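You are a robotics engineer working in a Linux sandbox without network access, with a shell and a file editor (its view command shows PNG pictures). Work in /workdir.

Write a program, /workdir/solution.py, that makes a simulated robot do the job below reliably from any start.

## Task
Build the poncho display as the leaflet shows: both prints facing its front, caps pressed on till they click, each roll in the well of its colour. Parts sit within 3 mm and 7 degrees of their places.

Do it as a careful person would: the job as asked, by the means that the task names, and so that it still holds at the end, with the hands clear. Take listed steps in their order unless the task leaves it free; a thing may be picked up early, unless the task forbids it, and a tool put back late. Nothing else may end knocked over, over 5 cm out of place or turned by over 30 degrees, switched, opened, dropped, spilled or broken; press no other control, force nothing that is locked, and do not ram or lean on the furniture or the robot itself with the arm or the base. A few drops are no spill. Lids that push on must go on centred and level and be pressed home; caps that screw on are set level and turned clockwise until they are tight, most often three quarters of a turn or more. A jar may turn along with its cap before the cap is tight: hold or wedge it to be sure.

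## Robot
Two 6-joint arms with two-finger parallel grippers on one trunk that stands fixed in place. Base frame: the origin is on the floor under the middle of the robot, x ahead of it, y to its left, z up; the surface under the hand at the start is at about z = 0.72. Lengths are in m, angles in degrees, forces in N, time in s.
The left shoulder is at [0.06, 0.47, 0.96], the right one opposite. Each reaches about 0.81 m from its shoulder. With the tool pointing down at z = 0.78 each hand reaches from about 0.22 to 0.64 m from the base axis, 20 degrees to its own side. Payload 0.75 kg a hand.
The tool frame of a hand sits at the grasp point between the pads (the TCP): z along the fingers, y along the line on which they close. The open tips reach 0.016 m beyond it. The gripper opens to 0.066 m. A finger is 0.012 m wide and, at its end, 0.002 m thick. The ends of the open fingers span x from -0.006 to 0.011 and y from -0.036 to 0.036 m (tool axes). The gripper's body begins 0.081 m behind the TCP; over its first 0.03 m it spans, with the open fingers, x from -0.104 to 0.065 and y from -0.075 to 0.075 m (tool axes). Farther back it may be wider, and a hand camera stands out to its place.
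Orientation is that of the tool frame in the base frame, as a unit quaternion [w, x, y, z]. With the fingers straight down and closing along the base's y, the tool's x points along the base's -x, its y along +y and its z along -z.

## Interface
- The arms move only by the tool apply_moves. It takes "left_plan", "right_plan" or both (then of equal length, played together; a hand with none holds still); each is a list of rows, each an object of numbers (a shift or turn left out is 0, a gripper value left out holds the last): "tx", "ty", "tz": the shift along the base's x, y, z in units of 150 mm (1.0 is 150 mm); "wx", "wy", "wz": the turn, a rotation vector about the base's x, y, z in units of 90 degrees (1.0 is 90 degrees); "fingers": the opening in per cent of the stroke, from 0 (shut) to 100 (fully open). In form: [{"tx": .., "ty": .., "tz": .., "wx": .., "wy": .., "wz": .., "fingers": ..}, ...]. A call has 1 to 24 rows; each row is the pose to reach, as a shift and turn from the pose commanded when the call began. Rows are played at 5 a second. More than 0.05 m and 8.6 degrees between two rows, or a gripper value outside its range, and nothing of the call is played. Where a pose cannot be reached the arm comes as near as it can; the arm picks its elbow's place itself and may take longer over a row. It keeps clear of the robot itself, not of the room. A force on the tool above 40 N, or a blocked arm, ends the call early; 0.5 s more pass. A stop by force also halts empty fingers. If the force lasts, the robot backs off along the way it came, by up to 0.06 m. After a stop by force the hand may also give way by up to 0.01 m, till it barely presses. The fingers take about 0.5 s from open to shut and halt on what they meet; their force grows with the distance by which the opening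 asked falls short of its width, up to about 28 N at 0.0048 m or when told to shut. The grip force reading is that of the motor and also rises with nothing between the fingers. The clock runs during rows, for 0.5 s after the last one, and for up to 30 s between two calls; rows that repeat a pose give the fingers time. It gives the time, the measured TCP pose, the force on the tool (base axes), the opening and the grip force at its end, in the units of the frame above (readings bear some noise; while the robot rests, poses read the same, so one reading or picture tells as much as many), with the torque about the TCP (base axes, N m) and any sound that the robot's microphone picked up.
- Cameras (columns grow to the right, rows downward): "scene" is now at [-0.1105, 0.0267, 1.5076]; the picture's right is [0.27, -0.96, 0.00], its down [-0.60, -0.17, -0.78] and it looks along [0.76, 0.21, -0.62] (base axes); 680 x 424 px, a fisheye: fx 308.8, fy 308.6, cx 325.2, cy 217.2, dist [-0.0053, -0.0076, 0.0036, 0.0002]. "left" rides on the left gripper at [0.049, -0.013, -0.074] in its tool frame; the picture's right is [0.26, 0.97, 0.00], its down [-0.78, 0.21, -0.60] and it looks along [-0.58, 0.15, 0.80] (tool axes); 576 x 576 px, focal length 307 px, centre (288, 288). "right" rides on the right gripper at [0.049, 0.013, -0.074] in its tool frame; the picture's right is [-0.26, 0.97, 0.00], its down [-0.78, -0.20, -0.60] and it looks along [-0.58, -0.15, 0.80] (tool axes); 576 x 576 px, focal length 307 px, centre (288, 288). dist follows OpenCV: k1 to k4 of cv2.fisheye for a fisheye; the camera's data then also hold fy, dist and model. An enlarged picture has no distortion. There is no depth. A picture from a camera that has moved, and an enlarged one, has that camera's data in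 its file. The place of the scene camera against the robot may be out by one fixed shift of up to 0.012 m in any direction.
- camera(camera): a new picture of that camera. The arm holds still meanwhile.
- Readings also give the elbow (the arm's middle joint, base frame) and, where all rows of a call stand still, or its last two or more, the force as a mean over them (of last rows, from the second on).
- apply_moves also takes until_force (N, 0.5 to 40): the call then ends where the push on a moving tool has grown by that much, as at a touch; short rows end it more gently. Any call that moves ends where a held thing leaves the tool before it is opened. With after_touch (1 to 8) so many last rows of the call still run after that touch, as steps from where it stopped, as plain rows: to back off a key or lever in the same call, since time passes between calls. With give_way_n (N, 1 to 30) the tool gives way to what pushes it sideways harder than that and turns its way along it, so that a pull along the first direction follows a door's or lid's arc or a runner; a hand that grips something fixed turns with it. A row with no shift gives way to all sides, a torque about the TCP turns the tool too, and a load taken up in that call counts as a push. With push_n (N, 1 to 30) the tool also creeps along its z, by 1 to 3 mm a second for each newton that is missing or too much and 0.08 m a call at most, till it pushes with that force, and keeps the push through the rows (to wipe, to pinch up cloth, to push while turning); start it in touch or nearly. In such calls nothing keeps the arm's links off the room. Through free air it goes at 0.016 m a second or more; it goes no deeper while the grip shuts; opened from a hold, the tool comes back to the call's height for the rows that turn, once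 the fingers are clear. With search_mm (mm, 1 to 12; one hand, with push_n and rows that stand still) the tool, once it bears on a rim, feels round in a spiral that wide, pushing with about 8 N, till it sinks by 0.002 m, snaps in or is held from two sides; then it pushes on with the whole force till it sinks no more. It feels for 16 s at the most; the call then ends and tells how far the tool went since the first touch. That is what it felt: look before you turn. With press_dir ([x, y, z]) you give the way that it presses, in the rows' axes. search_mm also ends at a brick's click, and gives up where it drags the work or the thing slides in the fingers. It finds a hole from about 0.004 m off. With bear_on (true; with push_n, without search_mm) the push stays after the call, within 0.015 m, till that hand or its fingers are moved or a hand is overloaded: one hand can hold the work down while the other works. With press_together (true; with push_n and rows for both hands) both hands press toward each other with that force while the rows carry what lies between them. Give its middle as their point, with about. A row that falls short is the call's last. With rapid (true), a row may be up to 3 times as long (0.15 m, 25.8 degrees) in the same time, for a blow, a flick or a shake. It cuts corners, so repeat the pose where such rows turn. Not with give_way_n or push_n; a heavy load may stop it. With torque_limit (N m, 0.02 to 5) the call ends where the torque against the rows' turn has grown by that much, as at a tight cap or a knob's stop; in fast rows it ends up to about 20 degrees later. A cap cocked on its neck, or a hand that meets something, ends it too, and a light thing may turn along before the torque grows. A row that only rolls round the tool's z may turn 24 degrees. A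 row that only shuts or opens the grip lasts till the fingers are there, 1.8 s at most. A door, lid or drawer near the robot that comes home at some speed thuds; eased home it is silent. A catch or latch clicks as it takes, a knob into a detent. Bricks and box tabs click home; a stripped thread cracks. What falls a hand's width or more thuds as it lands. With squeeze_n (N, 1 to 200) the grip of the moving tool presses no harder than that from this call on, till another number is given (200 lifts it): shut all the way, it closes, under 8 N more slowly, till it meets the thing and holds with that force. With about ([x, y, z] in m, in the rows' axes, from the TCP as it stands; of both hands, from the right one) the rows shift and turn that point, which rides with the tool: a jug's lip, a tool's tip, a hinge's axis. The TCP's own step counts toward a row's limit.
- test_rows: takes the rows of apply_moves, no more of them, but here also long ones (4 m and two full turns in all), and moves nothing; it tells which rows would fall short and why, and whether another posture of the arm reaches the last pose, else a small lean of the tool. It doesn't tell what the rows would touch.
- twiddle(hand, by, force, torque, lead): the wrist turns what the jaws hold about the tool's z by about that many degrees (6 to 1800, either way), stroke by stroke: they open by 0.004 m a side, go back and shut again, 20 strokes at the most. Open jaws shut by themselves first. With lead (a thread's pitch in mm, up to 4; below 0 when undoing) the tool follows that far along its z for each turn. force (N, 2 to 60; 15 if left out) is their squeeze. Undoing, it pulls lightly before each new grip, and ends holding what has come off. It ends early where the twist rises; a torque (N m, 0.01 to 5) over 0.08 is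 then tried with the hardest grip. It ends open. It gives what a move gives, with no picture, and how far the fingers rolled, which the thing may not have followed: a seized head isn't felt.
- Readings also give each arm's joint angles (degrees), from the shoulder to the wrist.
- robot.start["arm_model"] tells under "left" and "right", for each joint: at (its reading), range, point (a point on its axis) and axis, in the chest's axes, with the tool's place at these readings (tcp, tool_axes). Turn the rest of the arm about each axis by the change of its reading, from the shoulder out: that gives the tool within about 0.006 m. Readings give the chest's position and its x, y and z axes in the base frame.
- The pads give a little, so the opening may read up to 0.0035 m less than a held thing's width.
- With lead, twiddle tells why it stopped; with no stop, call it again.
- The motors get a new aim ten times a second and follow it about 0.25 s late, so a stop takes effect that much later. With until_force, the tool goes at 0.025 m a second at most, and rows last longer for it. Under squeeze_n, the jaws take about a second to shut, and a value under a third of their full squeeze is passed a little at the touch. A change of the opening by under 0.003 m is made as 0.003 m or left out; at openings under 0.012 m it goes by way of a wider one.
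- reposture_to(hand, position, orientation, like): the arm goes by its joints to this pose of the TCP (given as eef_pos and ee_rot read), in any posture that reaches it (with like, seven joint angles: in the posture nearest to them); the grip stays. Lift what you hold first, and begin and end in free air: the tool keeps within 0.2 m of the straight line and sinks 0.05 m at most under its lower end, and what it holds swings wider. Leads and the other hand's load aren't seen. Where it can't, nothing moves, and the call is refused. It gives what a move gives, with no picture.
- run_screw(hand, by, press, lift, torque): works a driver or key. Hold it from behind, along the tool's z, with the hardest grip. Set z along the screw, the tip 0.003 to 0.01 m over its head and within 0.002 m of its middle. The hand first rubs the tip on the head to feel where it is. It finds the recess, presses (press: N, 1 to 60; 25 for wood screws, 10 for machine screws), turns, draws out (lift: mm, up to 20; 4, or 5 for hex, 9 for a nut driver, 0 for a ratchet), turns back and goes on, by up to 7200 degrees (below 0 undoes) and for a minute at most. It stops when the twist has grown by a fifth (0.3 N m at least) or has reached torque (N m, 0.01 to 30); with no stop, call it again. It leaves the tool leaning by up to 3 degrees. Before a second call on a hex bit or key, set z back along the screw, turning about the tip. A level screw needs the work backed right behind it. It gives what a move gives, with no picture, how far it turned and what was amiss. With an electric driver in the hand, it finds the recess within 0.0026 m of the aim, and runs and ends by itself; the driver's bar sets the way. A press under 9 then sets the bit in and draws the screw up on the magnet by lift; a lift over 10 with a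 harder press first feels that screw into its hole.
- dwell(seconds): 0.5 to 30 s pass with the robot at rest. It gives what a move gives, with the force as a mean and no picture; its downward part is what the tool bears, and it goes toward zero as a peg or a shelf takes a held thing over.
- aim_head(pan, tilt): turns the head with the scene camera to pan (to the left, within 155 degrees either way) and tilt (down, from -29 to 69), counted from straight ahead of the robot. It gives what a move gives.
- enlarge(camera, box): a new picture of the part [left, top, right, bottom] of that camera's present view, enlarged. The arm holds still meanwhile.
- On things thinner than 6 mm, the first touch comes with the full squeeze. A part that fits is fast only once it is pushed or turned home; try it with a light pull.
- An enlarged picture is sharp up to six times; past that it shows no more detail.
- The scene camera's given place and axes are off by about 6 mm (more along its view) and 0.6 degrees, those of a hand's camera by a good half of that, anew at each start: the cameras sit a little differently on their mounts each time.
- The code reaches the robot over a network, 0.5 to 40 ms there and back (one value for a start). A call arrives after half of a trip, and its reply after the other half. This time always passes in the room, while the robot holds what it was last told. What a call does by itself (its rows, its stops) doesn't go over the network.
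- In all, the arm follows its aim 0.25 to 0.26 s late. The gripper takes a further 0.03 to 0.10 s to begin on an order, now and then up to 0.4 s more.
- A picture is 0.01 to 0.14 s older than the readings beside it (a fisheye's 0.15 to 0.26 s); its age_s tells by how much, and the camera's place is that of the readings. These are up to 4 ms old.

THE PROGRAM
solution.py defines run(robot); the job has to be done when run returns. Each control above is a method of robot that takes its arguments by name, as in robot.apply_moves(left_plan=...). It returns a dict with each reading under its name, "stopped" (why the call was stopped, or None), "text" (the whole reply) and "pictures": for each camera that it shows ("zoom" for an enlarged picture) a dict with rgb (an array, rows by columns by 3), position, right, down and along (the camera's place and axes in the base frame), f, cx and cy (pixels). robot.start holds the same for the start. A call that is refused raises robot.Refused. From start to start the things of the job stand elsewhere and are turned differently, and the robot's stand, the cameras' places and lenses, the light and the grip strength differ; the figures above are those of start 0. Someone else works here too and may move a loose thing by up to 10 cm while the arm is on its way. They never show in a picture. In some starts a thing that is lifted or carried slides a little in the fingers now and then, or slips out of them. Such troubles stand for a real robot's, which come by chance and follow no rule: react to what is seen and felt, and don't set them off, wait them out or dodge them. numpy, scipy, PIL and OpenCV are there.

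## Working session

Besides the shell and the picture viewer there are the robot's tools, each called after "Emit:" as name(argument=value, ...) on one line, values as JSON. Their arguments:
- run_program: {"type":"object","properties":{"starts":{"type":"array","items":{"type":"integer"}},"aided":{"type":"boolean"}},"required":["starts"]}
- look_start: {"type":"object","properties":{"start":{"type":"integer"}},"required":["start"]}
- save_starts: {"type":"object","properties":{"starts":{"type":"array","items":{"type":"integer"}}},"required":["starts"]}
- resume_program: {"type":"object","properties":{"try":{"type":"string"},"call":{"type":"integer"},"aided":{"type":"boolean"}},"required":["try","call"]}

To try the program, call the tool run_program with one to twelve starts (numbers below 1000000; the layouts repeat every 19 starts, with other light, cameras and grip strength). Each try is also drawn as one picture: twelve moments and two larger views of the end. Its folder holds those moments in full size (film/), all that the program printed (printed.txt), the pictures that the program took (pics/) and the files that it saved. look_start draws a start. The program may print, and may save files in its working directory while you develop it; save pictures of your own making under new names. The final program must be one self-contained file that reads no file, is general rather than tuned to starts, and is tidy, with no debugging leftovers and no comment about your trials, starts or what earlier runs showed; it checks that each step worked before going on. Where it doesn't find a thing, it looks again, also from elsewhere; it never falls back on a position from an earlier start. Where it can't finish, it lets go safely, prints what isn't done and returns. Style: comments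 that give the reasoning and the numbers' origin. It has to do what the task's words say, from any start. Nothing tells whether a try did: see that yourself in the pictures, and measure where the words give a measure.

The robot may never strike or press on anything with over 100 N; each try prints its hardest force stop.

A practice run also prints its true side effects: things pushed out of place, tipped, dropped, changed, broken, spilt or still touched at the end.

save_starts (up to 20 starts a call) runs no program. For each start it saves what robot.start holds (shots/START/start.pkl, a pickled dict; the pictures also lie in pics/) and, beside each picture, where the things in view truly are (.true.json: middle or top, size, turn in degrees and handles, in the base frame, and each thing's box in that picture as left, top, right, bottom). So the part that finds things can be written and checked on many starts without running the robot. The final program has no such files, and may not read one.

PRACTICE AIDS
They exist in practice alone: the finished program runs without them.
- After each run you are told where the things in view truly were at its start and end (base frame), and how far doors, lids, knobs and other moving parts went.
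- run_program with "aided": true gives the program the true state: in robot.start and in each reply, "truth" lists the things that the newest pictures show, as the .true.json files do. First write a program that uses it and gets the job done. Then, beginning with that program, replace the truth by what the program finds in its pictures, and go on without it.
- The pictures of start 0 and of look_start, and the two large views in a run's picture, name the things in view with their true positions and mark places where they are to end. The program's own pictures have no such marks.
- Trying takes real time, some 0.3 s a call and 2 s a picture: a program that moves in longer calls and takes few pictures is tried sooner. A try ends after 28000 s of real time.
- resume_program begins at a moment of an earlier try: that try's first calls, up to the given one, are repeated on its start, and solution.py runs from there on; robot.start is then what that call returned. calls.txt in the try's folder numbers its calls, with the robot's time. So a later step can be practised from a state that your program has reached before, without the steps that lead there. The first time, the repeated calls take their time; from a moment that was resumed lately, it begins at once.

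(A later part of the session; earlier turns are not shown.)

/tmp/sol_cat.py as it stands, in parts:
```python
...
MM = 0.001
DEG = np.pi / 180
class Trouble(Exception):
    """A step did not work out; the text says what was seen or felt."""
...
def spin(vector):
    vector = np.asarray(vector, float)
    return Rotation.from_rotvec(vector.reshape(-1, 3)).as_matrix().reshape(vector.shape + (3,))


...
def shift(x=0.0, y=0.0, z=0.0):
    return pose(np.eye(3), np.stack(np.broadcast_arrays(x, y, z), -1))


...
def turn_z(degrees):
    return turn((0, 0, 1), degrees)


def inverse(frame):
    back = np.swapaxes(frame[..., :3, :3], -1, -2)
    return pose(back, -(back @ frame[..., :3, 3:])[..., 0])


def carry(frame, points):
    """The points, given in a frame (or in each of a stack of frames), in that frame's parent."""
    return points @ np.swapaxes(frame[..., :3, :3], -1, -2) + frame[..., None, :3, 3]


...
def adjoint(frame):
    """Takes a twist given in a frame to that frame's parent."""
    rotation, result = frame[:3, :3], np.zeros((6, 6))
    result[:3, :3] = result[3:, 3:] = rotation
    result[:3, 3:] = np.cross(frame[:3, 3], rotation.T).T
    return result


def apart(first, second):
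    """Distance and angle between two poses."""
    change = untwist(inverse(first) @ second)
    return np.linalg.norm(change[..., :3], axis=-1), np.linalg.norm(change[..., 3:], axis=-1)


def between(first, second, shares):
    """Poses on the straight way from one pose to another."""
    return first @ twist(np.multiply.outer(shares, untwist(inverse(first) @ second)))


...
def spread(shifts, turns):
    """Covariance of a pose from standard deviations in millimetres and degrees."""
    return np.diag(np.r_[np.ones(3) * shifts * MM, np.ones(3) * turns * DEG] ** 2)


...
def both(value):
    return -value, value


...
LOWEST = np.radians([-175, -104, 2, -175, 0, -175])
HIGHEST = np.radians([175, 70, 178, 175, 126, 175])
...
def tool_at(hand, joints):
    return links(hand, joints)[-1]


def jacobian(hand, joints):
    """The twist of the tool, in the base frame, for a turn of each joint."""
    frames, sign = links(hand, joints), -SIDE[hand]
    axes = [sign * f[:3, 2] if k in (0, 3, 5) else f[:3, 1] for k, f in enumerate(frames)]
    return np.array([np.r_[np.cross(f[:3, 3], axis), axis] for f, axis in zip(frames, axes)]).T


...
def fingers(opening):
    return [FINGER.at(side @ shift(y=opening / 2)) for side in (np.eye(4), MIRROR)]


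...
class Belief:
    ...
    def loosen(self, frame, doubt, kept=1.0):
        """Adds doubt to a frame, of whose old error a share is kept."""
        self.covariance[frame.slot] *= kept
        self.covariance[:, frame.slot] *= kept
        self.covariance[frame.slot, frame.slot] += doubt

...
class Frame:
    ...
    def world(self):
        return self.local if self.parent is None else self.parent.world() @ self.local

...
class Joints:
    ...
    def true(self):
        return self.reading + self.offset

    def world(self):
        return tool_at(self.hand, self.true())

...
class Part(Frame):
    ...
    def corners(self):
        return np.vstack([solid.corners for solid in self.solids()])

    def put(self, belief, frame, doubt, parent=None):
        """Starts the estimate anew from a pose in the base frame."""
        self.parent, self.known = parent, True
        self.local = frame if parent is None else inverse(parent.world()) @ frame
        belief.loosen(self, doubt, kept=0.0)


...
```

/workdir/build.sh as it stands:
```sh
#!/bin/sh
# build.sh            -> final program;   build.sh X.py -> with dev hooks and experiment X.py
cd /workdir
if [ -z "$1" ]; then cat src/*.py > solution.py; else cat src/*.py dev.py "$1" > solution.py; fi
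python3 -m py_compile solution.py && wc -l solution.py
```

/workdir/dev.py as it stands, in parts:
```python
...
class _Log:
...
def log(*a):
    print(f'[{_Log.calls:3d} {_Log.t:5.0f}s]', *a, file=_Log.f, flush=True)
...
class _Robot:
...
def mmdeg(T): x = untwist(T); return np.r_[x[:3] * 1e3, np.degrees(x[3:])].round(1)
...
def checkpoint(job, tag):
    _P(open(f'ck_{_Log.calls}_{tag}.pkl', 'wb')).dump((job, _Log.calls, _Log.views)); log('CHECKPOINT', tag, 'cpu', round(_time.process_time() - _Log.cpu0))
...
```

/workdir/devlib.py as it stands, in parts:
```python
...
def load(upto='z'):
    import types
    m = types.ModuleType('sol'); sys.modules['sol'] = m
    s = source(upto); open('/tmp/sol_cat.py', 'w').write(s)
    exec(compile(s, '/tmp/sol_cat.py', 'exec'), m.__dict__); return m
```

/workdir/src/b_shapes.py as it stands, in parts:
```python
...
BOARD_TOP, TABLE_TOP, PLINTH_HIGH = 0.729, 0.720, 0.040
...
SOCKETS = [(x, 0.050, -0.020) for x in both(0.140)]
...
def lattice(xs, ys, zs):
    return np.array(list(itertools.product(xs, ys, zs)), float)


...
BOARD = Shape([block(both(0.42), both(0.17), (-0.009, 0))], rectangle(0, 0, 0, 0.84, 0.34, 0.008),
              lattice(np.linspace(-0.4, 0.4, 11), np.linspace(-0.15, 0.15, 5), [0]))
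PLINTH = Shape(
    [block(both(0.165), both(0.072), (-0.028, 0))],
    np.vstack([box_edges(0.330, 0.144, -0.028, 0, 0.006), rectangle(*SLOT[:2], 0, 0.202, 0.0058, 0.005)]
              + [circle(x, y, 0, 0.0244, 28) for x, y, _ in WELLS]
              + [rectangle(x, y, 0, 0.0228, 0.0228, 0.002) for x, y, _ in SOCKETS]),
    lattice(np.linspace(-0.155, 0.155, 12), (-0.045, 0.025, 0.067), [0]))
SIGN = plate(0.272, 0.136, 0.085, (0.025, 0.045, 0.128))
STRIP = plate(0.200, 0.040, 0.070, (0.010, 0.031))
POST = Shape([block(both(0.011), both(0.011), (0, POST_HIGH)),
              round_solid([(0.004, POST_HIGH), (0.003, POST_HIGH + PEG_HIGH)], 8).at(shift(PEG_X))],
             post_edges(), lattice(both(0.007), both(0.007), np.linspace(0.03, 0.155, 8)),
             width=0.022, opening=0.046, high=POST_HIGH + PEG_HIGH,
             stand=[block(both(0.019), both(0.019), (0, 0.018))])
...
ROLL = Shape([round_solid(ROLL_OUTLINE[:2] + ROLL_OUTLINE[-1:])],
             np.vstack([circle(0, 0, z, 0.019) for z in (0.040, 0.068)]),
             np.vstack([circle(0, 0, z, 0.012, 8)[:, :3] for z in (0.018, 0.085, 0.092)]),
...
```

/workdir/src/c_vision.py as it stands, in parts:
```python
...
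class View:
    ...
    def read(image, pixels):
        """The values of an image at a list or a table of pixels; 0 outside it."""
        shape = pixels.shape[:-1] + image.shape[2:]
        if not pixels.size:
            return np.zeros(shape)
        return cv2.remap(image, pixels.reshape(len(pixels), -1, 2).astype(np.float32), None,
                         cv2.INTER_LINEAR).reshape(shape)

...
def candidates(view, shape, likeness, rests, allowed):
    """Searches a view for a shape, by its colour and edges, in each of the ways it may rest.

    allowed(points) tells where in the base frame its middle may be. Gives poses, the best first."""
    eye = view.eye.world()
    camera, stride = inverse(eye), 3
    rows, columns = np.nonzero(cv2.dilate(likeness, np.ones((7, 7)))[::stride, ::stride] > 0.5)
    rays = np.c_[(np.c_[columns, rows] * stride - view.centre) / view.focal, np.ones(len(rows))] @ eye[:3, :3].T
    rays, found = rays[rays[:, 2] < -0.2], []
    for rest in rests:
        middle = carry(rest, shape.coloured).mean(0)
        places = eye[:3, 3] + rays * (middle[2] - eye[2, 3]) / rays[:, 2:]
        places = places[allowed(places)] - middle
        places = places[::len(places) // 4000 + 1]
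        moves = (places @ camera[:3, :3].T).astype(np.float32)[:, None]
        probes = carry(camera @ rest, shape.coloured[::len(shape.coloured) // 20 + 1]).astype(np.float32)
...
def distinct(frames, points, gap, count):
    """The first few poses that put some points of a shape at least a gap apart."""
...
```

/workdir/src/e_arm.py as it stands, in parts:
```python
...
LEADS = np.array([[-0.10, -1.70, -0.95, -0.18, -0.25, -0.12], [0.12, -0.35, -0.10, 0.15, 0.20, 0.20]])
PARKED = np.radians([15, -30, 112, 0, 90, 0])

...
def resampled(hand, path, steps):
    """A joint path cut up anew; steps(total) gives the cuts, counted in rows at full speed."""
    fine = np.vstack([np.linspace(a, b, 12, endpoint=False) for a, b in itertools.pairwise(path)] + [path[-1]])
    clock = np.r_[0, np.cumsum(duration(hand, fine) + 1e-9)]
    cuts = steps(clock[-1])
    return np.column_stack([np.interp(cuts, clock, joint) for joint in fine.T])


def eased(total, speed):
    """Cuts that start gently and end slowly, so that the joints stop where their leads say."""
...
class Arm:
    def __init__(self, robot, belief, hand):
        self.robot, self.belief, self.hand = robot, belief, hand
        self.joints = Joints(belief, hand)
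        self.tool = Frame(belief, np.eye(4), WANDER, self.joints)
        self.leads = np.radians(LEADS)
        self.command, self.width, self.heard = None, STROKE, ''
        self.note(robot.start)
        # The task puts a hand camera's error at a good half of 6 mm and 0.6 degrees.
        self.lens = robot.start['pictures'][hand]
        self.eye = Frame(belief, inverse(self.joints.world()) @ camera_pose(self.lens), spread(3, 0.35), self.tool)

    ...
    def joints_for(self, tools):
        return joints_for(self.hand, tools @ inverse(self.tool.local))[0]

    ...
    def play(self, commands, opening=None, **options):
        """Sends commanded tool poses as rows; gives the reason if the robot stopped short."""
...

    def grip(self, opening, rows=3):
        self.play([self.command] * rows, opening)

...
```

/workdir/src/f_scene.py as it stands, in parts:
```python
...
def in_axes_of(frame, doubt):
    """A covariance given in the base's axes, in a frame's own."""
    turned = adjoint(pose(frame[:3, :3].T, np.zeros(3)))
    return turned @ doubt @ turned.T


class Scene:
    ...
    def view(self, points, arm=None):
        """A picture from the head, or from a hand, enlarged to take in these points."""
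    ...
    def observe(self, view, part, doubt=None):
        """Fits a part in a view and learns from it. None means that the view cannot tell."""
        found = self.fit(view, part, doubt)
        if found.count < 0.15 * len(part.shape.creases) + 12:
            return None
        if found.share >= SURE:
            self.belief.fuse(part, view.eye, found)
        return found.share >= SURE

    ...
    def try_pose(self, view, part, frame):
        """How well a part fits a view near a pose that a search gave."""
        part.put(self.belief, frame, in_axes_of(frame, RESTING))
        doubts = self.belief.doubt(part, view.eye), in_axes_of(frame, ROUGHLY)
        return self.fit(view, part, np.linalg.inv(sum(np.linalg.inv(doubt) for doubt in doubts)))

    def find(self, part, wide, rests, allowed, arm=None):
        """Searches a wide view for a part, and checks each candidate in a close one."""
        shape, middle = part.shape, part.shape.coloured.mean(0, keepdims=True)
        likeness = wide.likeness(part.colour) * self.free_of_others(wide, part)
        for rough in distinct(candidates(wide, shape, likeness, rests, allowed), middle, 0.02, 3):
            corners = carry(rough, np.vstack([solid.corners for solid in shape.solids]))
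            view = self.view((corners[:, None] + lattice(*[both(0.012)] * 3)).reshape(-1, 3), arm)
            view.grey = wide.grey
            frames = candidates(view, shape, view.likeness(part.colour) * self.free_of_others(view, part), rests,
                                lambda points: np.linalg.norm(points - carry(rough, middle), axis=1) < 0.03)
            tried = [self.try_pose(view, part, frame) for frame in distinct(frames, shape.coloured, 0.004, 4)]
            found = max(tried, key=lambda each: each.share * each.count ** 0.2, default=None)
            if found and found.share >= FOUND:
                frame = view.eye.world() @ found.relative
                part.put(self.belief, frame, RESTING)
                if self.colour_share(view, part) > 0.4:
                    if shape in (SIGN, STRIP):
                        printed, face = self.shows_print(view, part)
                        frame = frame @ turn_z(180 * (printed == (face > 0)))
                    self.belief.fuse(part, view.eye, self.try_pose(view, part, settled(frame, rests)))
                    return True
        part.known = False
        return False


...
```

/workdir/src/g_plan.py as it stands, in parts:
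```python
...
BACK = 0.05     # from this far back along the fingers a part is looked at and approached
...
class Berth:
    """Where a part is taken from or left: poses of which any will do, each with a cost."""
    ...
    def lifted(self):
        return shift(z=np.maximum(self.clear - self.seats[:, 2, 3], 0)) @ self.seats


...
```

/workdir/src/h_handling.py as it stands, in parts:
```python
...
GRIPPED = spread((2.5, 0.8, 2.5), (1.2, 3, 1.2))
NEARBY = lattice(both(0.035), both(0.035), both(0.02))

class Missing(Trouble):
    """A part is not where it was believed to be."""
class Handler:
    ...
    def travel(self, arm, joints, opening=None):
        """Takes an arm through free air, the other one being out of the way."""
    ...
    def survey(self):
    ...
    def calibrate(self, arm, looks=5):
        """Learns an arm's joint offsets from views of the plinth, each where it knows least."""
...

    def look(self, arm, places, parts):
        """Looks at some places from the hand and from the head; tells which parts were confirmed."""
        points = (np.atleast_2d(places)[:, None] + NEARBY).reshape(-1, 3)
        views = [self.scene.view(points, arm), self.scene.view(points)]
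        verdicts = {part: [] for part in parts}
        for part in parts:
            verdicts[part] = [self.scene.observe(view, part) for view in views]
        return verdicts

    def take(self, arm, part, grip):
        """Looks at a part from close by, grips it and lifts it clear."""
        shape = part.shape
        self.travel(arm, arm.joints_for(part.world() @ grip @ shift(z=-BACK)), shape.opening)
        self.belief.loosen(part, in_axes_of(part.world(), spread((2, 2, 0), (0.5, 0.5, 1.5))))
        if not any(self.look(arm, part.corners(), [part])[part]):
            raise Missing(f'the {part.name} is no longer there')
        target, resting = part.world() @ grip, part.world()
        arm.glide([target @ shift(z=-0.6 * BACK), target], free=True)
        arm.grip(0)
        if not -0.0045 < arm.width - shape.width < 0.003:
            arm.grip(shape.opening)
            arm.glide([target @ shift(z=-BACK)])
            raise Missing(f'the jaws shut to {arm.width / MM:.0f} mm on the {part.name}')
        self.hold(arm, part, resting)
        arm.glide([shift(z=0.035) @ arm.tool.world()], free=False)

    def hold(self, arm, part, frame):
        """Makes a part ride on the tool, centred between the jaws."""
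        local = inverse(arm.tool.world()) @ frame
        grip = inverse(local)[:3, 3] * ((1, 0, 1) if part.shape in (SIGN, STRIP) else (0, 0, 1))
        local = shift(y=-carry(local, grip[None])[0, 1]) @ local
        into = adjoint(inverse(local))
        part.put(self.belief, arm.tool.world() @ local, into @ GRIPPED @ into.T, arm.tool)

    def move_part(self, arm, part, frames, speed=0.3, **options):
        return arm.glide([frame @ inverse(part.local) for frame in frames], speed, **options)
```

View /workdir/pics/m.png

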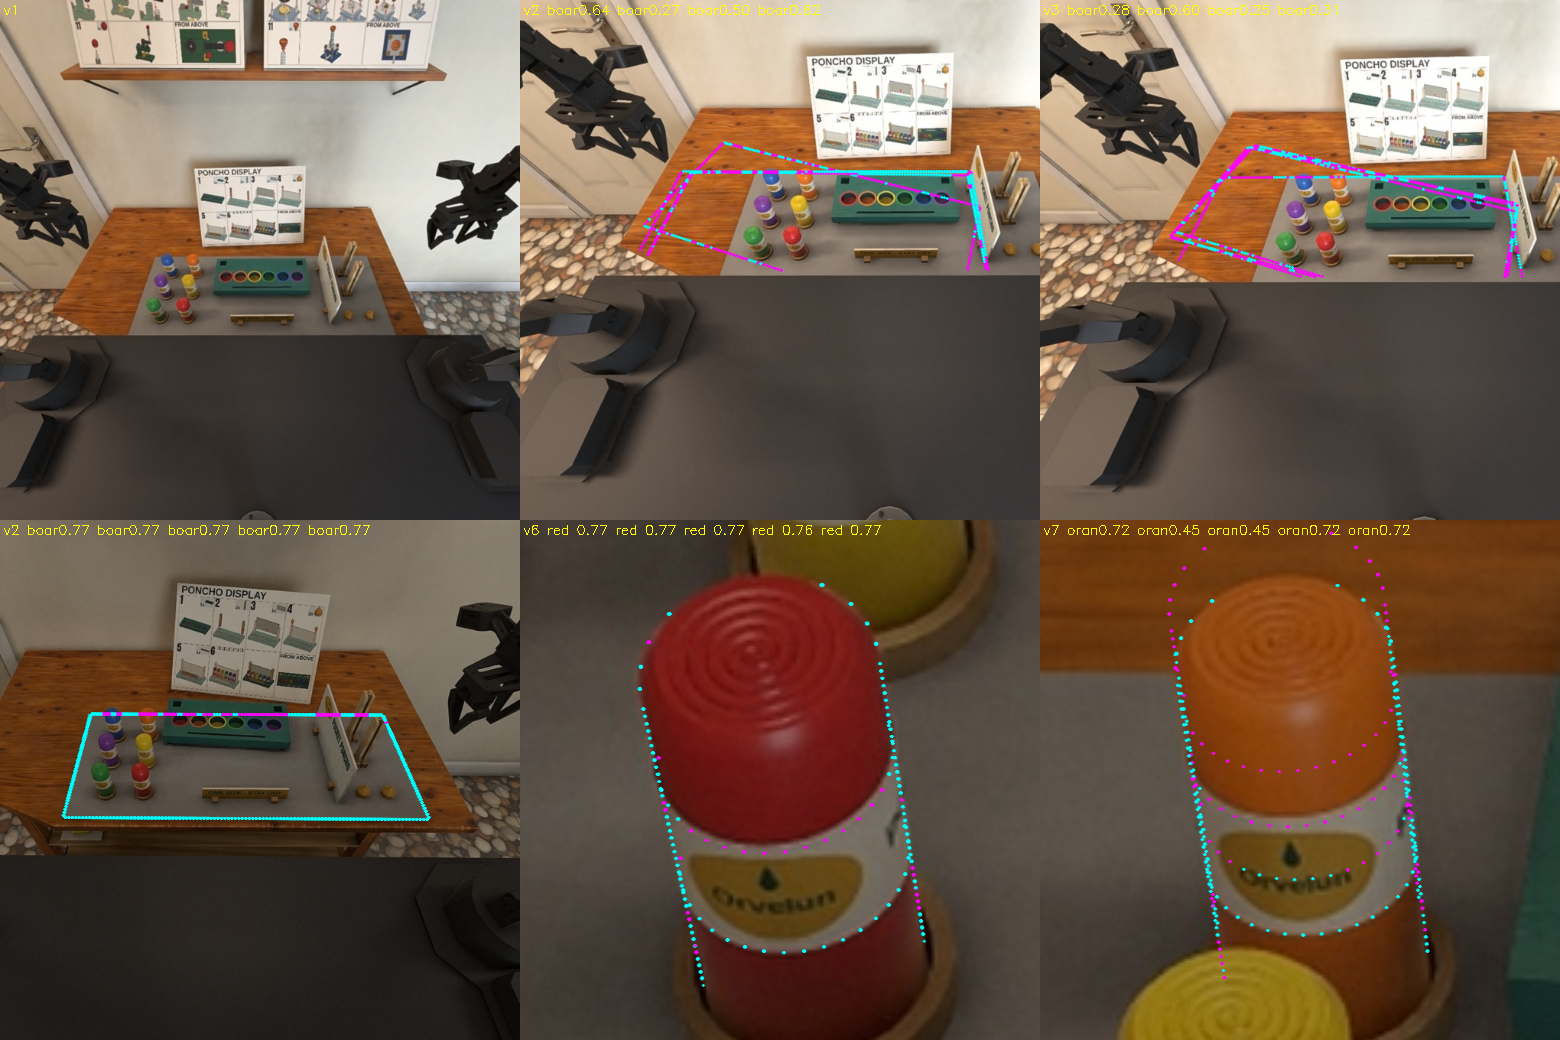

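```bash
cd /workdir; python3 - <<'E'
p='src/b_shapes.py'; s=open(p).read()
s=s.replace("for z in (0.040, 0.068)","for z in (0.040, 0.070)")
open(p,'w').write(s)
p='src/c_vision.py'; s=open(p).read()
s=s.replace('''    rows, columns = np.nonzero(cv2.dilate(likeness, np.ones((7, 7)))[::stride, ::stride] > 0.5)
''','''    # Its middle lies on or near a pixel of its colour, even where other things hide that spot.
    near = 7 + int(0.3 * np.ptp(shape.coloured, axis=0).max() * view.focal / max(eye[2, 3] - BOARD_TOP, 0.3))
    rows, columns = np.nonzero(cv2.dilate(likeness, np.ones((near, near)))[::stride, ::stride] > 0.5)
''')
open(p,'w').write(s)

p='src/f_scene.py'; s=open(p).read()
s=s.replace('''            tried = [self.try_pose(view, part, frame) for frame in distinct(frames, shape.coloured, 0.004, 4)]
''','''            # Only the fine fit tells which way a post's groove or the plinth's slot faces.
            frames = distinct(frames, shape.coloured, 0.004, 4 if shape in (POST, PLINTH, BOARD) else 2)
            tried = [self.try_pose(view, part, frame) for frame in frames]
''')
s=s.replace("if found.count < 0.15 * len(part.shape.creases) + 12:","if found.count < min(0.15 * len(part.shape.creases) + 12, 45):")
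open(p,'w').write(s)

p='src/e_arm.py'; s=open(p).read()
a=s.index("    def grip(self")
s=s[:a]+'''    def grip(self, opening):
        self.play([self.command] * 2, opening)

    def run(self, rows, opening=None, pushes=None, **options):
        """Goes through true joint positions, one a row, each command leading its joint.

        A push is a wrench in the base frame that the tool is to exert in that row."""
        commands, anchor = [], self.joints.true()
        for index, row in enumerate(rows):
            moved = np.abs(row - anchor) > 0.04 * DEG
            self.sense, anchor = np.where(moved, np.sign(row - anchor), self.sense), np.where(moved, row, anchor)
            lead = self.leads.mean(0) + self.sense * np.diff(self.leads, axis=0)[0] / 2
            if pushes is not None:
                lead = lead + pushes[index] @ jacobian(self.hand, row) / STIFFNESS
            commands.append(row - self.joints.offset + lead)
        return self.play(tool_at(self.hand, np.array(commands + commands[-1:])), opening, **options)

    def follow(self, path, speed=1.0, opening=None, free=True):
        """Runs smoothly along a joint path; how a move through free air ends refines the leads."""
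        rows = resampled(self.hand, np.vstack([self.joints.true(), path]), lambda total: eased(total, speed))
        stopped = self.run(rows, opening)
        if free and not stopped:
            miss = np.clip(rows[-1] - self.joints.true(), -0.4 * DEG, 0.4 * DEG)
            steady = self.sense * (rows[-1] - rows[max(len(rows) - 7, 0)]) > 0.4 * DEG
            self.leads += 0.5 * miss * steady * np.array([self.sense < 0, self.sense > 0])
        return stopped

    def path_through(self, tools):
        """The joints for tool poses that lie close together, the present one coming first."""
        path = self.joints_for(np.array([self.tool.world(), *tools]))
        if (np.abs(np.diff(path, axis=0)) > 35 * DEG).any() or (path < LOWEST).any() or (path > HIGHEST).any():
            raise Trouble(f'the {self.hand} wrist cannot follow a straight move')
        return path[1:]

    def glide(self, tools, speed=0.5, **options):
        """Moves the tool along straight lines through some poses."""
        poses = [self.tool.world()]
        for tool in tools:
            distance, angle = apart(poses[-1], tool)
            count = int(max(distance / 0.015, angle / (5 * DEG))) + 1
            poses += list(between(poses[-1], tool, np.arange(1, count + 1) / count))
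        return self.follow(self.path_through(poses[1:]), speed, **options)
'''
s=s.replace('''        self.leads = np.radians(LEADS)
''','''        self.leads, self.sense = np.radians(LEADS), np.zeros(6)
''')
s=s.replace('''PARKED =''','''# Of each joint's drive in N m/rad, from how far it gives under a known load.
STIFFNESS = np.array([43, 200, 170, 10, 42, 10])
PARKED =''',1)
open(p,'w').write(s)

p='src/h_handling.py'; s=open(p).read()
a=s.index("    def look(self")
s=s[:a]+'''    def look(self, arm, places, parts):
        """Looks at some places from the hand and from the head; tells which parts were confirmed."""
        points = (np.atleast_2d(places)[:, None] + NEARBY).reshape(-1, 3)
        views = [self.scene.view(points, arm), self.scene.view(points)]
        return {part: any([self.scene.observe(view, part) for view in views]) for part in parts}

    def take(self, arm, part, grip):
        """Looks at a part from close by, grips it and lifts it clear."""
        shape = part.shape
        self.travel(arm, arm.joints_for(part.world() @ grip @ shift(z=-BACK)), shape.opening)
        self.belief.loosen(part, in_axes_of(part.world(), NUDGED))
        if not self.look(arm, part.corners(), [part])[part]:
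            raise Missing(f'the {part.name} is no longer there')
        target, resting = part.world() @ grip, part.world()
        arm.glide([target @ shift(z=-0.6 * BACK), target])
        arm.grip(0)
        if not -0.0045 < arm.width - shape.width < 0.003:
            arm.grip(shape.opening)
            arm.glide([target @ shift(z=-BACK)])
            raise Missing(f'the jaws shut to {arm.width / MM:.0f} mm on the {part.name}')
        self.hold(arm, part, resting)
        arm.glide([shift(z=0.035) @ arm.tool.world()], 0.25, free=False)

    def hold(self, arm, part, frame):
        """Makes a part ride on the tool, centred between the jaws."""
        local = inverse(arm.tool.world()) @ frame
        grip = inverse(local)[:3, 3] * ((1, 0, 1) if part.shape in (SIGN, STRIP) else (0, 0, 1))
        local = shift(y=-carry(local, grip[None])[0, 1]) @ local
        into = adjoint(inverse(local))
        part.put(self.belief, arm.tool.world() @ local, into @ GRIPPED @ into.T, arm.tool)

    def measure(self, part, targets=(), places=None):
        """Measures a held part anew, as it may have slid, and in the same pictures what it goes into."""
        arm, into = self.holder(part), adjoint(inverse(part.local))
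        places = part.corners() if places is None else np.vstack([part.corners(), places])
        for slide in (0.3, 1, 4):
            if arm.width < part.shape.width - 0.0045:
                break
            self.belief.loosen(part, slide ** 2 * into @ GRIPPED @ into.T)
            seen = self.look(arm, places, [part, *targets])
            if seen[part]:
                for target in targets:
                    if not seen[target]:
                        raise Missing(f'the {target.name} is no longer there')
                return
        raise Missing(f'the {part.name} has left the fingers')

    def holder(self, part):
        return next((arm for arm in self.scene.arms if part.parent is arm.tool), None)

    def move_part(self, part, frames, speed=0.3, **options):
        return self.holder(part).glide(frames @ inverse(part.local), speed, **options)

    def carry_to(self, part, berth):
        """Carries a part to above the seat of a berth that suits its grip best, and gives that seat."""
        arm, grip = self.holder(part), inverse(part.local)
        costs = self.planner.costs(arm, part, berth, grip[None])[:, 0]
        if np.isinf(costs.min()):
            raise Trouble(f'the {part.name} is held so that it cannot be put in place')
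        self.travel(arm, arm.joints_for(berth.lifted()[costs.argmin()] @ grip))
        return berth.seats[costs.argmin()]

    def let_go(self, part, parent=None):
        """Opens the jaws and draws the hand back along the fingers."""
        arm, frame = self.holder(part), part.world()
        part.put(self.belief, frame, spread(1.5, 1.5), parent)
        arm.grip(part.shape.opening)
        arm.glide([arm.tool.world() @ shift(z=-BACK)], free=False)
'''
s=s.replace('''NEARBY = ''','''# In the base's axes: a part that stands free may have been nudged since it was last seen.
NUDGED = spread((2, 2, 0), (0.5, 0.5, 1.5))
NEARBY = ''',1)
s=s.replace("lattice(both(0.035), both(0.035), both(0.02))","lattice(both(0.02), both(0.02), both(0.012))")
open(p,'w').write(s)
E
cat > src/i_fitting.py <<'E'


# ------------------------------------------------------------------- fitting parts together

@dataclass
class Tuck:
    """A way into a close fit: tipped, a part's low corner finds the hole and then its walls.

    The walls hold the part while it is set upright, so the arm needs to be true only to 2 mm."""
    corner: np.ndarray              # of the foot, in the part's frame
    tilt: np.ndarray                # degrees by which the top leans toward x and y
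    inset: np.ndarray               # how far short of the walls the corner comes down
    beyond: np.ndarray              # how far past the walls the soft arm is then sent

    def pose(self, across, height, tipped):
        """The part against the rim: across runs from the inset (-1) to beyond the walls (1)."""
        side = across * (self.beyond if across > 0 else self.inset)
        rotation = spin(np.radians([-self.tilt[1], self.tilt[0], 0]) * tipped)
        return pose(rotation, np.r_[self.corner + side, height]) @ shift(*-self.corner)


def four_ways(corner, tilt, inset, beyond):
    return [Tuck(*(np.multiply(each, signs) for each in (corner, tilt, inset, beyond)))
            for signs in itertools.product((1, -1), repeat=2)]


TUCKS = {POST: four_ways((0.011, 0.011), (8, 8), (0.003, 0.003), (0.003, 0.003))}


def ramp(*stages):
    """Values for one row after another, from (rows, values...) stages; the first only starts it."""
    return np.vstack([np.linspace(a[1:], b[1:], b[0] + 1)[1:] for a, b in itertools.pairwise(stages)])


class Fitter(Handler):
    def best_tuck(self, part, rim):
        arm, tucks = self.holder(part), TUCKS[part.shape]
        seats = np.array([rim @ tuck.pose(0, -0.003, 1) for tuck in tucks])
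        costs = self.planner.costs(arm, part, Berth(seats, 0), inverse(part.local)[None])[:, 0]
        return tucks[costs.argmin()]

    def tuck_in(self, part, seat, tuck=None, error=(0, 0, 0)):
        """Puts a held part into the plinth; seat is its pose there, in the plinth's frame."""
        arm, plinth, depth = self.holder(part), self.scene.plinth, -seat[2, 3]
        rim = shift(z=depth) @ seat
        tuck = tuck or self.best_tuck(part, plinth.world() @ rim)
        self.move_part(part, [plinth.world() @ rim @ tuck.pose(-1, 0.007, 1)])
        self.measure(part, [plinth])
        stages = ramp((0, -1, 0.007, 1), (2, -1, 0.004, 1), (4, -1, -0.003, 1), (5, 1, -0.003, 1),
                      (11, 1, -0.005, 0), (2, 0.5, -0.008, 0), (7, 0, -depth - 0.003, 0))
        frames = shift(*error) @ plinth.world() @ rim @ np.array([tuck.pose(*stage) for stage in stages])
        arm.run(arm.path_through(frames @ inverse(part.local)))
        return (inverse(plinth.world() @ seat) @ part.world())[2, 3]
E
cat > x2.py <<'E'
def run(robot):
    robot = _Robot(robot)
    try:
        h = Fitter(robot); sc = h.scene
        h.survey()
        arm = sc.arms[1]; h.calibrate(arm, 4); checkpoint(h, 'cal')
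        P = sc.plinth.world(); k = min(range(2), key=lambda k: (P @ shift(*SOCKETS[k]))[1, 3])
        post = max(sc.posts, key=lambda p: p.world()[0, 3]); seat = shift(*SOCKETS[k]) @ turn_z(180 * k)
        goal = Berth((P @ seat)[None], P[2, 3] + .012)
        leg = h.planner.leg(post, goal); log('leg', leg.cost, leg.arm.hand, mmdeg(leg.grip), leg.berth.kind)
        h.take(arm, post, leg.grip); h.measure(post)
        h.carry_to(post, goal); checkpoint(h, 'over')
        rng = np.random.default_rng(int(P[0, 3] * 1e6))
        for n in range(10):
            err = np.r_[rng.normal(0, 1, 2), 0] * 1e-3 * (n >= 4)
            r = h.tuck_in(post, seat, TUCKS[POST][n] if n < 4 else None, err)
            log('RESULT', n, (err * 1e3).round(1), round(r * 1e3, 1), mmdeg(inverse(sc.plinth.world() @ seat) @ post.world()), 'F', _Log.last['right_ft_force'])
            h.measure(post, [sc.plinth]); log('   SEEN', mmdeg(inverse(sc.plinth.world() @ seat) @ post.world()))
            if n < 9: h.move_part(post, [sc.plinth.world() @ seat @ shift(z=.032)], free=False)
        h.let_go(post, sc.plinth); h.look(arm, post.corners(), [post, sc.plinth]); log('FINAL', mmdeg(inverse(seat) @ post.local))
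    except Exception:
        log(_tb.format_exc()); print(_tb.format_exc()[-600:])
E
./build.sh x2.py
```

```text
1655 solution.py
```

Emit:
run_program(starts=[5,9,13])

```text
start 5: the program ran to its end; ended at 200 s after 122 calls; force stops 0; side effects: none; picture: runs/012_start5/film.png
truly, at the start (base frame, m): display plinth middle [0.439, -0.01, 0.749], turned -90.0 degrees; display sign middle [0.395, -0.23, 0.797], turned -180.0 degrees; shelf strip middle [0.274, -0.011, 0.749], turned -90.0 degrees; grooved post middle [0.471, -0.31, 0.812], turned -180.0 degrees; grooved post middle [0.386, -0.31, 0.812], turned -180.0 degrees; red poncho roll middle [0.287, 0.229, 0.776], turned -90.0 degrees; orange poncho roll middle [0.467, 0.23, 0.776], turned -90.0 degrees; yellow poncho roll middle [0.377, 0.23, 0.776], turned -90.0 degrees; green poncho roll middle [0.287, 0.319, 0.776], turned -90.0 degrees; blue poncho roll middle [0.467, 0.32, 0.776], turned -90.0 degrees; purple poncho roll middle [0.377, 0.32, 0.776], turned -90.0 degrees; drop cap middle [0.29, -0.296, 0.746], turned 90.0 degrees; drop cap middle [0.291, -0.366, 0.746], turned 90.0 degrees; grey parts board middle [0.389, -0.01, 0.733], turned -90.0 degrees
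truly, at the end (base frame, m): display plinth middle [0.439, -0.01, 0.749], turned -90.0 degrees; display sign middle [0.395, -0.23, 0.797], turned -180.0 degrees; shelf strip middle [0.274, -0.011, 0.749], turned -90.0 degrees; grooved post middle [0.56, -0.137, 0.76], turned 0.0 degrees; grooved post middle [0.386, -0.31, 0.812], turned -180.0 degrees; red poncho roll middle [0.287, 0.229, 0.776], turned -90.0 degrees; orange poncho roll middle [0.467, 0.23, 0.776], turned -90.0 degrees; yellow poncho roll middle [0.377, 0.23, 0.776], turned -90.0 degrees; green poncho roll middle [0.287, 0.319, 0.776], turned -90.0 degrees; blue poncho roll middle [0.467, 0.32, 0.776], turned -90.0 degrees; purple poncho roll middle [0.377, 0.32, 0.776], turned -90.0 degrees; drop cap middle [0.29, -0.296, 0.746], turned 90.0 degrees; drop cap middle [0.291, -0.366, 0.746], turned 90.0 degrees; grey parts board middle [0.389, -0.01, 0.733], turned -90.0 degrees; poncho display leaflet middle [0.724, 0.029, 0.853], turned -87.0 degrees

start 9: the program ran to its end; ended at 201 s after 122 calls; force stops 0; side effects: none; picture: runs/012_start9/film.png
truly, at the start (base frame, m): display plinth middle [0.446, 0.01, 0.749], turned -91.0 degrees; display sign middle [0.396, -0.209, 0.797], turned 179.0 degrees; shelf strip middle [0.281, 0.014, 0.749], turned -91.0 degrees; grooved post middle [0.469, -0.29, 0.812], turned 179.0 degrees; grooved post middle [0.384, -0.288, 0.812], turned 179.0 degrees; red poncho roll middle [0.301, 0.254, 0.776], turned -91.0 degrees; orange poncho roll middle [0.481, 0.25, 0.776], turned -91.0 degrees; yellow poncho roll middle [0.391, 0.252, 0.776], turned -91.0 degrees; green poncho roll middle [0.303, 0.344, 0.776],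 turned -91.0 degrees; blue poncho roll middle [0.483, 0.34, 0.776], turned -91.0 degrees; purple poncho roll middle [0.393, 0.342, 0.776], turned -91.0 degrees; drop cap middle [0.298, -0.264, 0.746], turned 138.0 degrees; drop cap middle [0.288, -0.341, 0.746], turned 89.0 degrees; grey parts board middle [0.396, 0.012, 0.733], turned -91.0 degrees; poncho display leaflet middle [0.734, -0.112, 0.853], turned -98.0 degrees
truly, at the end (base frame, m): display plinth middle [0.445, 0.01, 0.749], turned -92.0 degrees; display sign middle [0.396, -0.208, 0.797], turned 179.0 degrees; shelf strip middle [0.281, 0.014, 0.749], turned -91.0 degrees; grooved post middle [0.491, -0.131, 0.832], turned 88.0 degrees; grooved post middle [0.384, -0.288, 0.812], turned 179.0 degrees; red poncho roll middle [0.301, 0.254, 0.776], turned -91.0 degrees; orange poncho roll middle [0.481, 0.25, 0.776], turned -91.0 degrees; yellow poncho roll middle [0.391, 0.252, 0.776], turned -91.0 degrees; green poncho roll middle [0.303, 0.344, 0.776], turned -91.0 degrees; blue poncho roll middle [0.483, 0.34, 0.776], turned -91.0 degrees; purple poncho roll middle [0.393, 0.342, 0.776], turned -91.0 degrees; drop cap middle [0.298, -0.264, 0.746], turned 138.0 degrees; drop cap middle [0.288, -0.341, 0.746], turned 89.0 degrees; grey parts board middle [0.396, 0.012, 0.733], turned -91.0 degrees; poncho display leaflet middle [0.734, -0.112, 0.853], turned -98.0 degrees

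start 13: the program ran to its end; ended at 196 s after 123 calls; force stops 0; side effects: none; picture: runs/012_start13/film.png
truly, at the start (base frame, m): display plinth middle [0.454, -0.01, 0.749], turned -91.0 degrees; display sign middle [0.406, -0.23, 0.797], turned 179.0 degrees; shelf strip middle [0.289, -0.008, 0.749], turned -91.0 degrees; grooved post middle [0.479, -0.311, 0.812], turned 179.0 degrees; grooved post middle [0.394, -0.31, 0.812], turned 179.0 degrees; red poncho roll middle [0.308, 0.232, 0.776], turned -91.0 degrees; orange poncho roll middle [0.488, 0.229, 0.776], turned -91.0 degrees; yellow poncho roll middle [0.398, 0.23, 0.776], turned -91.0 degrees; green poncho roll middle [0.309, 0.322, 0.776], turned -91.0 degrees; blue poncho roll middle [0.489, 0.319, 0.776], turned -91.0 degrees; purple poncho roll middle [0.399, 0.32, 0.776], turned -91.0 degrees; drop cap middle [0.3, -0.293, 0.746], turned 89.0 degrees; drop cap middle [0.291, -0.34, 0.746], turned 8.0 degrees; grey parts board middle [0.404, -0.01, 0.733], turned -91.0 degrees; poncho display leaflet middle [0.728, -0.01, 0.853], turned -92.0 degrees
truly, at the end (base frame, m): display plinth middle [0.454, -0.01, 0.749], turned -91.0 degrees; display sign middle [0.406, -0.23, 0.797], turned 179.0 degrees; shelf strip middle [0.289, -0.008, 0.749], turned -91.0 degrees; grooved post middle [0.502, -0.151, 0.832], turned 89.0 degrees; grooved post middle [0.394, -0.309, 0.812], turned 179.0 degrees; red poncho roll middle [0.308, 0.232, 0.776], turned -91.0 degrees; orange poncho roll middle [0.488, 0.229, 0.776], turned -91.0 degrees; yellow poncho roll middle [0.398, 0.231, 0.776], turned -91.0 degrees; green poncho roll middle [0.309, 0.322, 0.776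], turned -91.0 degrees; blue poncho roll middle [0.489, 0.319, 0.776], turned -91.0 degrees; purple poncho roll middle [0.399, 0.321, 0.776], turned -91.0 degrees; drop cap middle [0.3, -0.293, 0.746], turned 89.0 degrees; drop cap middle [0.291, -0.34, 0.746], turned 8.0 degrees; grey parts board middle [0.404, -0.01, 0.733], turned -91.0 degrees; poncho display leaflet middle [0.728, -0.01, 0.853], turned -92.0 degrees
```

```bash
cd /workdir; for s in 5 9 13; do echo == $s; grep -E 'RESULT|SEEN|FINAL|leg|text|Trace|Error' runs/012_start$s/dev.txt | cut -c1-150; done; awk '/CHECKPOINT cal/{f=1} f' runs/012_start5/dev.txt | head -36 | cut -c1-170
```

```text
== 5
[ 29    50s] leg 0.32132166050877925 right [ -0.   -0.   90.  113.4 113.4 -25.1] home
[ 44    80s] RESULT 0 [0. 0. 0.] 1.8 [ 0.1 -1.9  1.8 -0.7 -0.3  0.4] F [-0.3, -0.1, 11.5]
[ 46    80s]    SEEN [-0.1 -0.8  1.9 -0.1 -0.1  0.4]
[ 52    93s] RESULT 1 [ 0. -0.  0.] 2.3 [ 0.5 -2.6  2.3 -0.7 -0.2  0.2] F [0.3, 1.5, 10.9]
[ 54    93s]    SEEN [-0.1 -0.8  2.4  0.4  0.2  0.4]
[ 60   106s] RESULT 2 [0. 0. 0.] 2.6 [ 1.1 -3.5  2.6 -0.8 -0.1  0.4] F [-7.8, -6.9, 8.4]
[ 62   106s]    SEEN [ 0.2 -1.2  2.9  0.7  0.4  0.6]
[ 68   119s] RESULT 3 [0. 0. 0.] 20.0 [  2.3 -14.9  20.   -2.4  -1.4   0.4] F [1.0, -0.9, 20.8]
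[ 70   119s]    SEEN [ 2.5 -9.5 19.5  0.2 -1.4  0.4]
[ 76   131s] RESULT 4 [-0.2 -0.8  0. ] 16.7 [  3.6 -12.   16.7  -2.4  -1.6   0.3] F [-0.9, -1.7, 18.4]
[ 78   131s]    SEEN [  3.8 -11.2  16.7  -2.2  -1.6   0.3]
[ 84   144s] RESULT 5 [-2.1 -0.4  0. ] 13.8 [ 2.9 -8.5 13.8 -1.8 -1.4 -0.1] F [-2.3, -1.8, 16.7]
[ 86   144s]    SEEN [ 3.  -8.1 13.7 -1.7 -1.4 -0.1]
[ 92   157s] RESULT 6 [ 1.4 -0.6  0. ] 8.6 [ 2.8 -8.2  8.6 -1.3 -1.1  0.1] F [0.2, -0.9, 11.5]
[ 94   157s]    SEEN [ 1.6 -9.9  7.3 -1.3 -0.2  0.5]
[100   170s] RESULT 7 [ 1.1 -0.1  0. ] 0.2 [-1.  -3.5  0.2 -0.3 -0.4 -0.2] F [-1.6, -0.7, 7.1]
[102   170s]    SEEN [-0.5 -2.7  0.5 -0.3 -0.4  0.1]
[108   182s] RESULT 8 [0.4 0.6 0. ] -2.1 [ 0.1 -2.  -2.1 -0.2 -0.5  0.3] F [-2.0, -3.1, 4.8]
[110   182s]    SEEN [ 0.1 -1.7 -2.1 -0.3 -0.3  0.5]
[116   196s] RESULT 9 [1.4 2.6 0. ] -2.5 [ 2.4 -0.5 -2.5 -0.  -0.1  0.6] F [0.9, 1.3, 5.4]
[118   196s]    SEEN [ 2.5  0.5 -2.1 -0.5 -0.1  0.6]
[122   200s] FINAL [ 2.5  0.5 -2.1 -0.5 -0.1  0.6]
== 9
[ 28    47s] leg 0.31999999999999995 right [ -0.    0.   90.  106.  106.  -35.5] home
[ 44    79s] RESULT 0 [-0.  0.  0.] 0.2 [ 1.3  1.6  0.2 -0.3 -0.1  0.3] F [-1.0, 0.2, 6.7]
[ 46    79s]    SEEN [-0.1  1.4  0.2 -0.4  1.   0.7]
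[ 52    92s] RESULT 1 [-0.  0.  0.] -0.2 [ 0.9  0.1 -0.2 -0.2  0.1  0.1] F [-0.7, 0.8, 7.2]
[ 54    92s]    SEEN [-0.1  1.9 -0.1  0.7  1.   0.6]
[ 60   106s] RESULT 2 [-0.  0.  0.] 0.1 [ 0.7  0.7  0.1 -0.1  0.3  0.3] F [-9.9, -8.7, 7.2]
[ 62   106s]    SEEN [0.3 1.5 0.1 0.2 0.7 0.5]
[ 68   119s] RESULT 3 [-0. -0.  0.] 1.8 [ 0.2  0.2  1.8 -0.4  0.2  0.5] F [-2.4, -0.6, 9.4]
[ 70   119s]    SEEN [ 0.1  0.7  1.8 -0.1  0.3  0.7]
[ 76   132s] RESULT 4 [0.7 1.2 0. ] 20.7 [  3.6 -12.6  20.7  -2.3  -0.4   1. ] F [-5.8, -5.3, 22.0]
[ 78   132s]    SEEN [ 2.7 -9.1 20.5 -0.8  0.2  1.2]
[ 84   145s] RESULT 5 [2.6 0.5 0. ] 0.5 [ 0.6 -1.6  0.5 -0.4  0.4  0.6] F [-4.8, -1.8, 10.0]
[ 86   145s]    SEEN [ 0.7  1.2 -0.6  1.8  0.2  0.6]
[ 92   158s] RESULT 6 [ 0.6 -0.2  0. ] -1.1 [ 0.6  0.  -1.1 -0.2  0.3  0.5] F [-5.8, -5.8, 6.5]
[ 94   158s]    SEEN [ 0.8  0.8 -0.8  0.2  0.1  0.4]
[100   171s] RESULT 7 [0.7 1.1 0. ] -0.5 [ 0.5 -1.  -0.5 -0.3  0.3  0.4] F [-5.0, -2.8, 9.2]
[102   171s]    SEEN [ 0.5  0.8 -0.7  0.8  0.3  0.4]
[108   184s] RESULT 8 [0.3 0.6 0. ] -0.5 [ 0.9 -0.9 -0.5 -0.5  0.3  0.5] F [-4.3, -1.1, 9.3]
[110   184s]    SEEN [ 1.   0.7 -0.7  0.6  0.2  0.5]
[116   197s] RESULT 9 [ 0.2 -0.7  0. ] -0.7 [ 0.5  0.7 -0.7 -0.2  0.1  0.3] F [-0.8, 1.0, 5.8]
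[118   197s]    SEEN [ 0.7  1.6 -0.9  0.2 -0.   0.3]
[122   200s] FINAL [ 0.7  1.3 -0.7  0.   0.   0.1]
== 13
[ 30    49s] leg 0.31999999999999995 right [  0.    0.   90.  106.  106.  -35.5] home
[ 45    78s] RESULT 0 [-0.  0.  0.] 1.4 [ 1.5 -0.7  1.4 -0.4 -0.2  0. ] F [-1.3, -0.2, 8.4]
[ 47    78s]    SEEN [0.4 0.4 1.5 0.3 0.6 0.3]
[ 53    90s] RESULT 1 [0. 0. 0.] 2.6 [ 0.9 -2.7  2.6 -0.5 -0.   0.3] F [2.2, 2.1, 7.6]
[ 55    90s]    SEEN [ 0.  -0.4  2.9  0.9  0.6  0.6]
[ 61   104s] RESULT 2 [0. 0. 0.] 2.6 [ 0.9 -2.5  2.6 -0.4 -0.1  0.2] F [-10.8, -9.3, 8.0]
[ 63   104s]    SEEN [ 0.5 -0.5  2.9  0.9  0.1  0.4]
[ 69   117s] RESULT 3 [0. 0. 0.] 1.8 [-0.7 -1.5  1.8 -0.3  0.4  0.4] F [-0.2, -0.3, 7.1]
[ 71   117s]    SEEN [-0.1 -0.2  2.   0.5 -0.   0.4]
[ 77   130s] RESULT 4 [-0.5 -0.5  0. ] 1.9 [ 0.8 -0.4  1.9 -0.2 -0.3  0.2] F [-2.9, -1.1, 7.8]
[ 79   130s]    SEEN [ 0.3 -0.   2.   0.1 -0.   0.3]
[ 85   142s] RESULT 5 [0.1 2.2 0. ] 21.0 [  2.9 -13.3  21.   -2.2  -0.6   0.5] F [-6.4, -7.4, 21.4]
[ 87   142s]    SEEN [ 1.7 -5.7 19.7  1.6  0.2  0.6]
[ 93   154s] RESULT 6 [-0.5 -0.4  0. ] 0.7 [ 0.3 -0.9  0.7 -0.4  0.1  0.5] F [-3.4, -1.3, 7.6]
[ 95   154s]    SEEN [ 0.4 -0.4  0.2  0.5 -0.1  0.5]
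[101   167s] RESULT 7 [-1.3 -0.9  0. ] 1.0 [ 0.2 -0.3  1.  -0.5  0.1  0.4] F [-2.9, -1.4, 7.2]
[103   167s]    SEEN [ 0.4 -0.1  1.  -0.3 -0.   0.3]
[109   180s] RESULT 8 [0.9 0.6 0. ] 1.1 [ 0.4 -2.4  1.1 -0.5  0.2  0.3] F [-3.9, -2.7, 10.0]
[111   180s]    SEEN [ 0.2 -0.3  1.1  0.8  0.4  0.3]
[117   192s] RESULT 9 [ 0.2 -1.1  0. ] 1.3 [ 0.5 -1.9  1.3 -0.5 -0.1  0.3] F [-2.1, 1.1, 9.5]
[119   192s]    SEEN [ 0.3 -0.1  1.1  0.7 -0.   0.3]
[123   196s] FINAL [0.5 0.1 0.2 0.4 0.  0.2]
[ 29    50s] CHECKPOINT cal cpu 28
[ 29    50s] leg 0.32132166050877925 right [ -0.   -0.   90.  113.4 113.4 -25.1] home
[ 30    55s]    r move 4.5s to [0.471, -0.334, 0.864] err [-0.1 -0.5 -0.2] dq [-0.13 -0.1   0.25  0.27 -0.25 -0.07] w=46.0 F=[1.4, 0.1, 4.2]
[ 32    55s]    fit v21 r post n=201 share=0.80 d=[ 0.7  0.1 -0.4  0.3 -0.1 -0.4] 0.5s
[ 32    55s]    fit v22 s post n=201 share=0.91 d=[-0.4  0.2 -0.1 -0.3  0.   0.2] 0.2s
[ 33    58s]    r move 2.9s to [0.47, -0.312, 0.819] err [ 0.4 -0.8 -0.4] dq [-0.16  0.16 -0.16  0.06  0.2  -0.11] w=46.0 F=[1.8, -0.4, 4.2]
[ 35    61s]    r move 1.9s to [0.471, -0.313, 0.853] err [1.1 0.2 0.4] dq [ 0.09  0.04 -0.23 -0.26 -0.03 -0.19] w=21.0 F=[2.3, 0.1, -8.0]
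[ 37    61s]    fit v23 r post n=66 share=0.93 d=[ 0.3 -0.1  2.7 -0.2  0.1 -0.3] 0.4s
[ 37    61s]    fit v24 s post n=142 share=0.88 d=[-0.1 -0.3 -1.2  0.3  0.3  0.1] 0.2s
[ 39    69s]    r move 8.0s to [0.489, -0.153, 0.869] err [-1.   1.4 -0.3] dq [ 0.19  0.13 -0.22  0.1   0.3  -0.33] w=21.0 F=[1.4, 2.5, 4.3]
[ 39    69s] CHECKPOINT over cpu 31
[ 40    72s]    r move 2.5s to [0.48, -0.142, 0.865] err [-2.  -1.2 -1.3] dq [ 0.06 -0.08  0.32  0.18  0.17  0.09] w=21.0 F=[-1.2, -0.9, 2.6]
[ 42    72s]    fit v25 r post n=68 share=0.96 d=[-0.2  0.2 -0.   0.1 -0.2 -0.4] 0.1s
[ 42    72s]    fit v26 s post n=0 share=0.00 d=[0. 0. 0. 0. 0. 0.] 0.0s
[ 42    72s]    fit v25 r plinth n=53 share=0.97 d=[ 0.5  0.2 -0.2  0.1  0.  -0.1] 0.1s
[ 42    72s]    fit v26 s plinth n=229 share=0.95 d=[ 0.2 -0.2  0.1  0.  -0.  -0. ] 0.0s
[ 44    80s] RESULT 0 [0. 0. 0.] 1.8 [ 0.1 -1.9  1.8 -0.7 -0.3  0.4] F [-0.3, -0.1, 11.5]
[ 46    80s]    fit v27 r post n=45 share=0.99 d=[-0.3  1.   0.1  0.5  0.2  0. ] 0.1s
[ 46    80s]    fit v28 s post n=20 share=0.89 d=[-0.1  0.1 -0.   0.   0.   0.1] 0.1s
[ 46    80s]    fit v27 r plinth n=32 share=0.94 d=[ 0.1  0.1 -0.  -0.  -0.   0. ] 0.0s
[ 46    80s]    fit v28 s plinth n=267 share=0.94 d=[ 0.1 -0.2 -0.1  0.  -0.  -0. ] 0.1s
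[ 46    80s]    SEEN [-0.1 -0.8  1.9 -0.1 -0.1  0.4]
[ 47    82s]    r move 2.4s to [0.489, -0.151, 0.869] err [-0.2  0.3 -3.6] dq [ 0.07  0.51 -0.18 -0.12  0.08  0.36] w=21.0 F=[0.8, -0.3, -7.8]
[ 48    85s]    r move 2.8s to [0.498, -0.142, 0.865] err [-0.1  0.9 -0.3] dq [ 0.    0.11 -0.2   0.25  0.04  0.34] w=21.0 F=[-9.6, -8.1, 0.5]
[ 50    85s]    fit v29 r post n=67 share=0.97 d=[ 0.6 -0.3  0.4 -0.  -0.5 -0.3] 0.1s
[ 50    85s]    fit v30 s post n=44 share=0.81 d=[ 0.  -0.  -0.3 -0.1  0.1 -0. ] 0.2s
[ 50    85s]    fit v29 r plinth n=49 share=0.98 d=[ 0.2 -0.1 -0.2  0.1  0.  -0.1] 0.1s
[ 50    85s]    fit v30 s plinth n=233 share=0.95 d=[ 0. -0. -0. -0. -0. -0.] 0.1s
[ 52    93s] RESULT 1 [ 0. -0.  0.] 2.3 [ 0.5 -2.6  2.3 -0.7 -0.2  0.2] F [0.3, 1.5, 10.9]
[ 54    93s]    fit v31 r post n=45 share=0.98 d=[-0.5  1.8  0.2  1.   0.4  0.2] 0.1s
[ 54    93s]    fit v32 s post n=11 share=0.00 d=[0. 0. 0. 0. 0. 0.] 0.1s
[ 54    93s]    fit v31 r plinth n=28 share=0.99 d=[-0.2  0.   0.1 -0.   0.   0.1] 0.1s
[ 54    93s]    fit v32 s plinth n=257 share=0.93 d=[-0.   0.1 -0.   0.  -0.   0. ] 0.1s
[ 54    93s]    SEEN [-0.1 -0.8  2.4  0.4  0.2  0.4]
[ 55    95s]    r move 2.3s to [0.489, -0.152, 0.868] err [-0.5  0.8 -3.1] dq [ 0.09  0.37 -0.03  0.   -0.16 -0.03] w=21.0 F=[2.7, 1.6, -8.2]
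[ 56    98s]    r move 2.7s to [0.479, -0.161, 0.864] err [-0.3 -1.3 -3.8] dq [ 0.    0.42  0.03 -0.38  0.17  0.21] w=21.0 F=[10.8, 9.3, -5.8]
```

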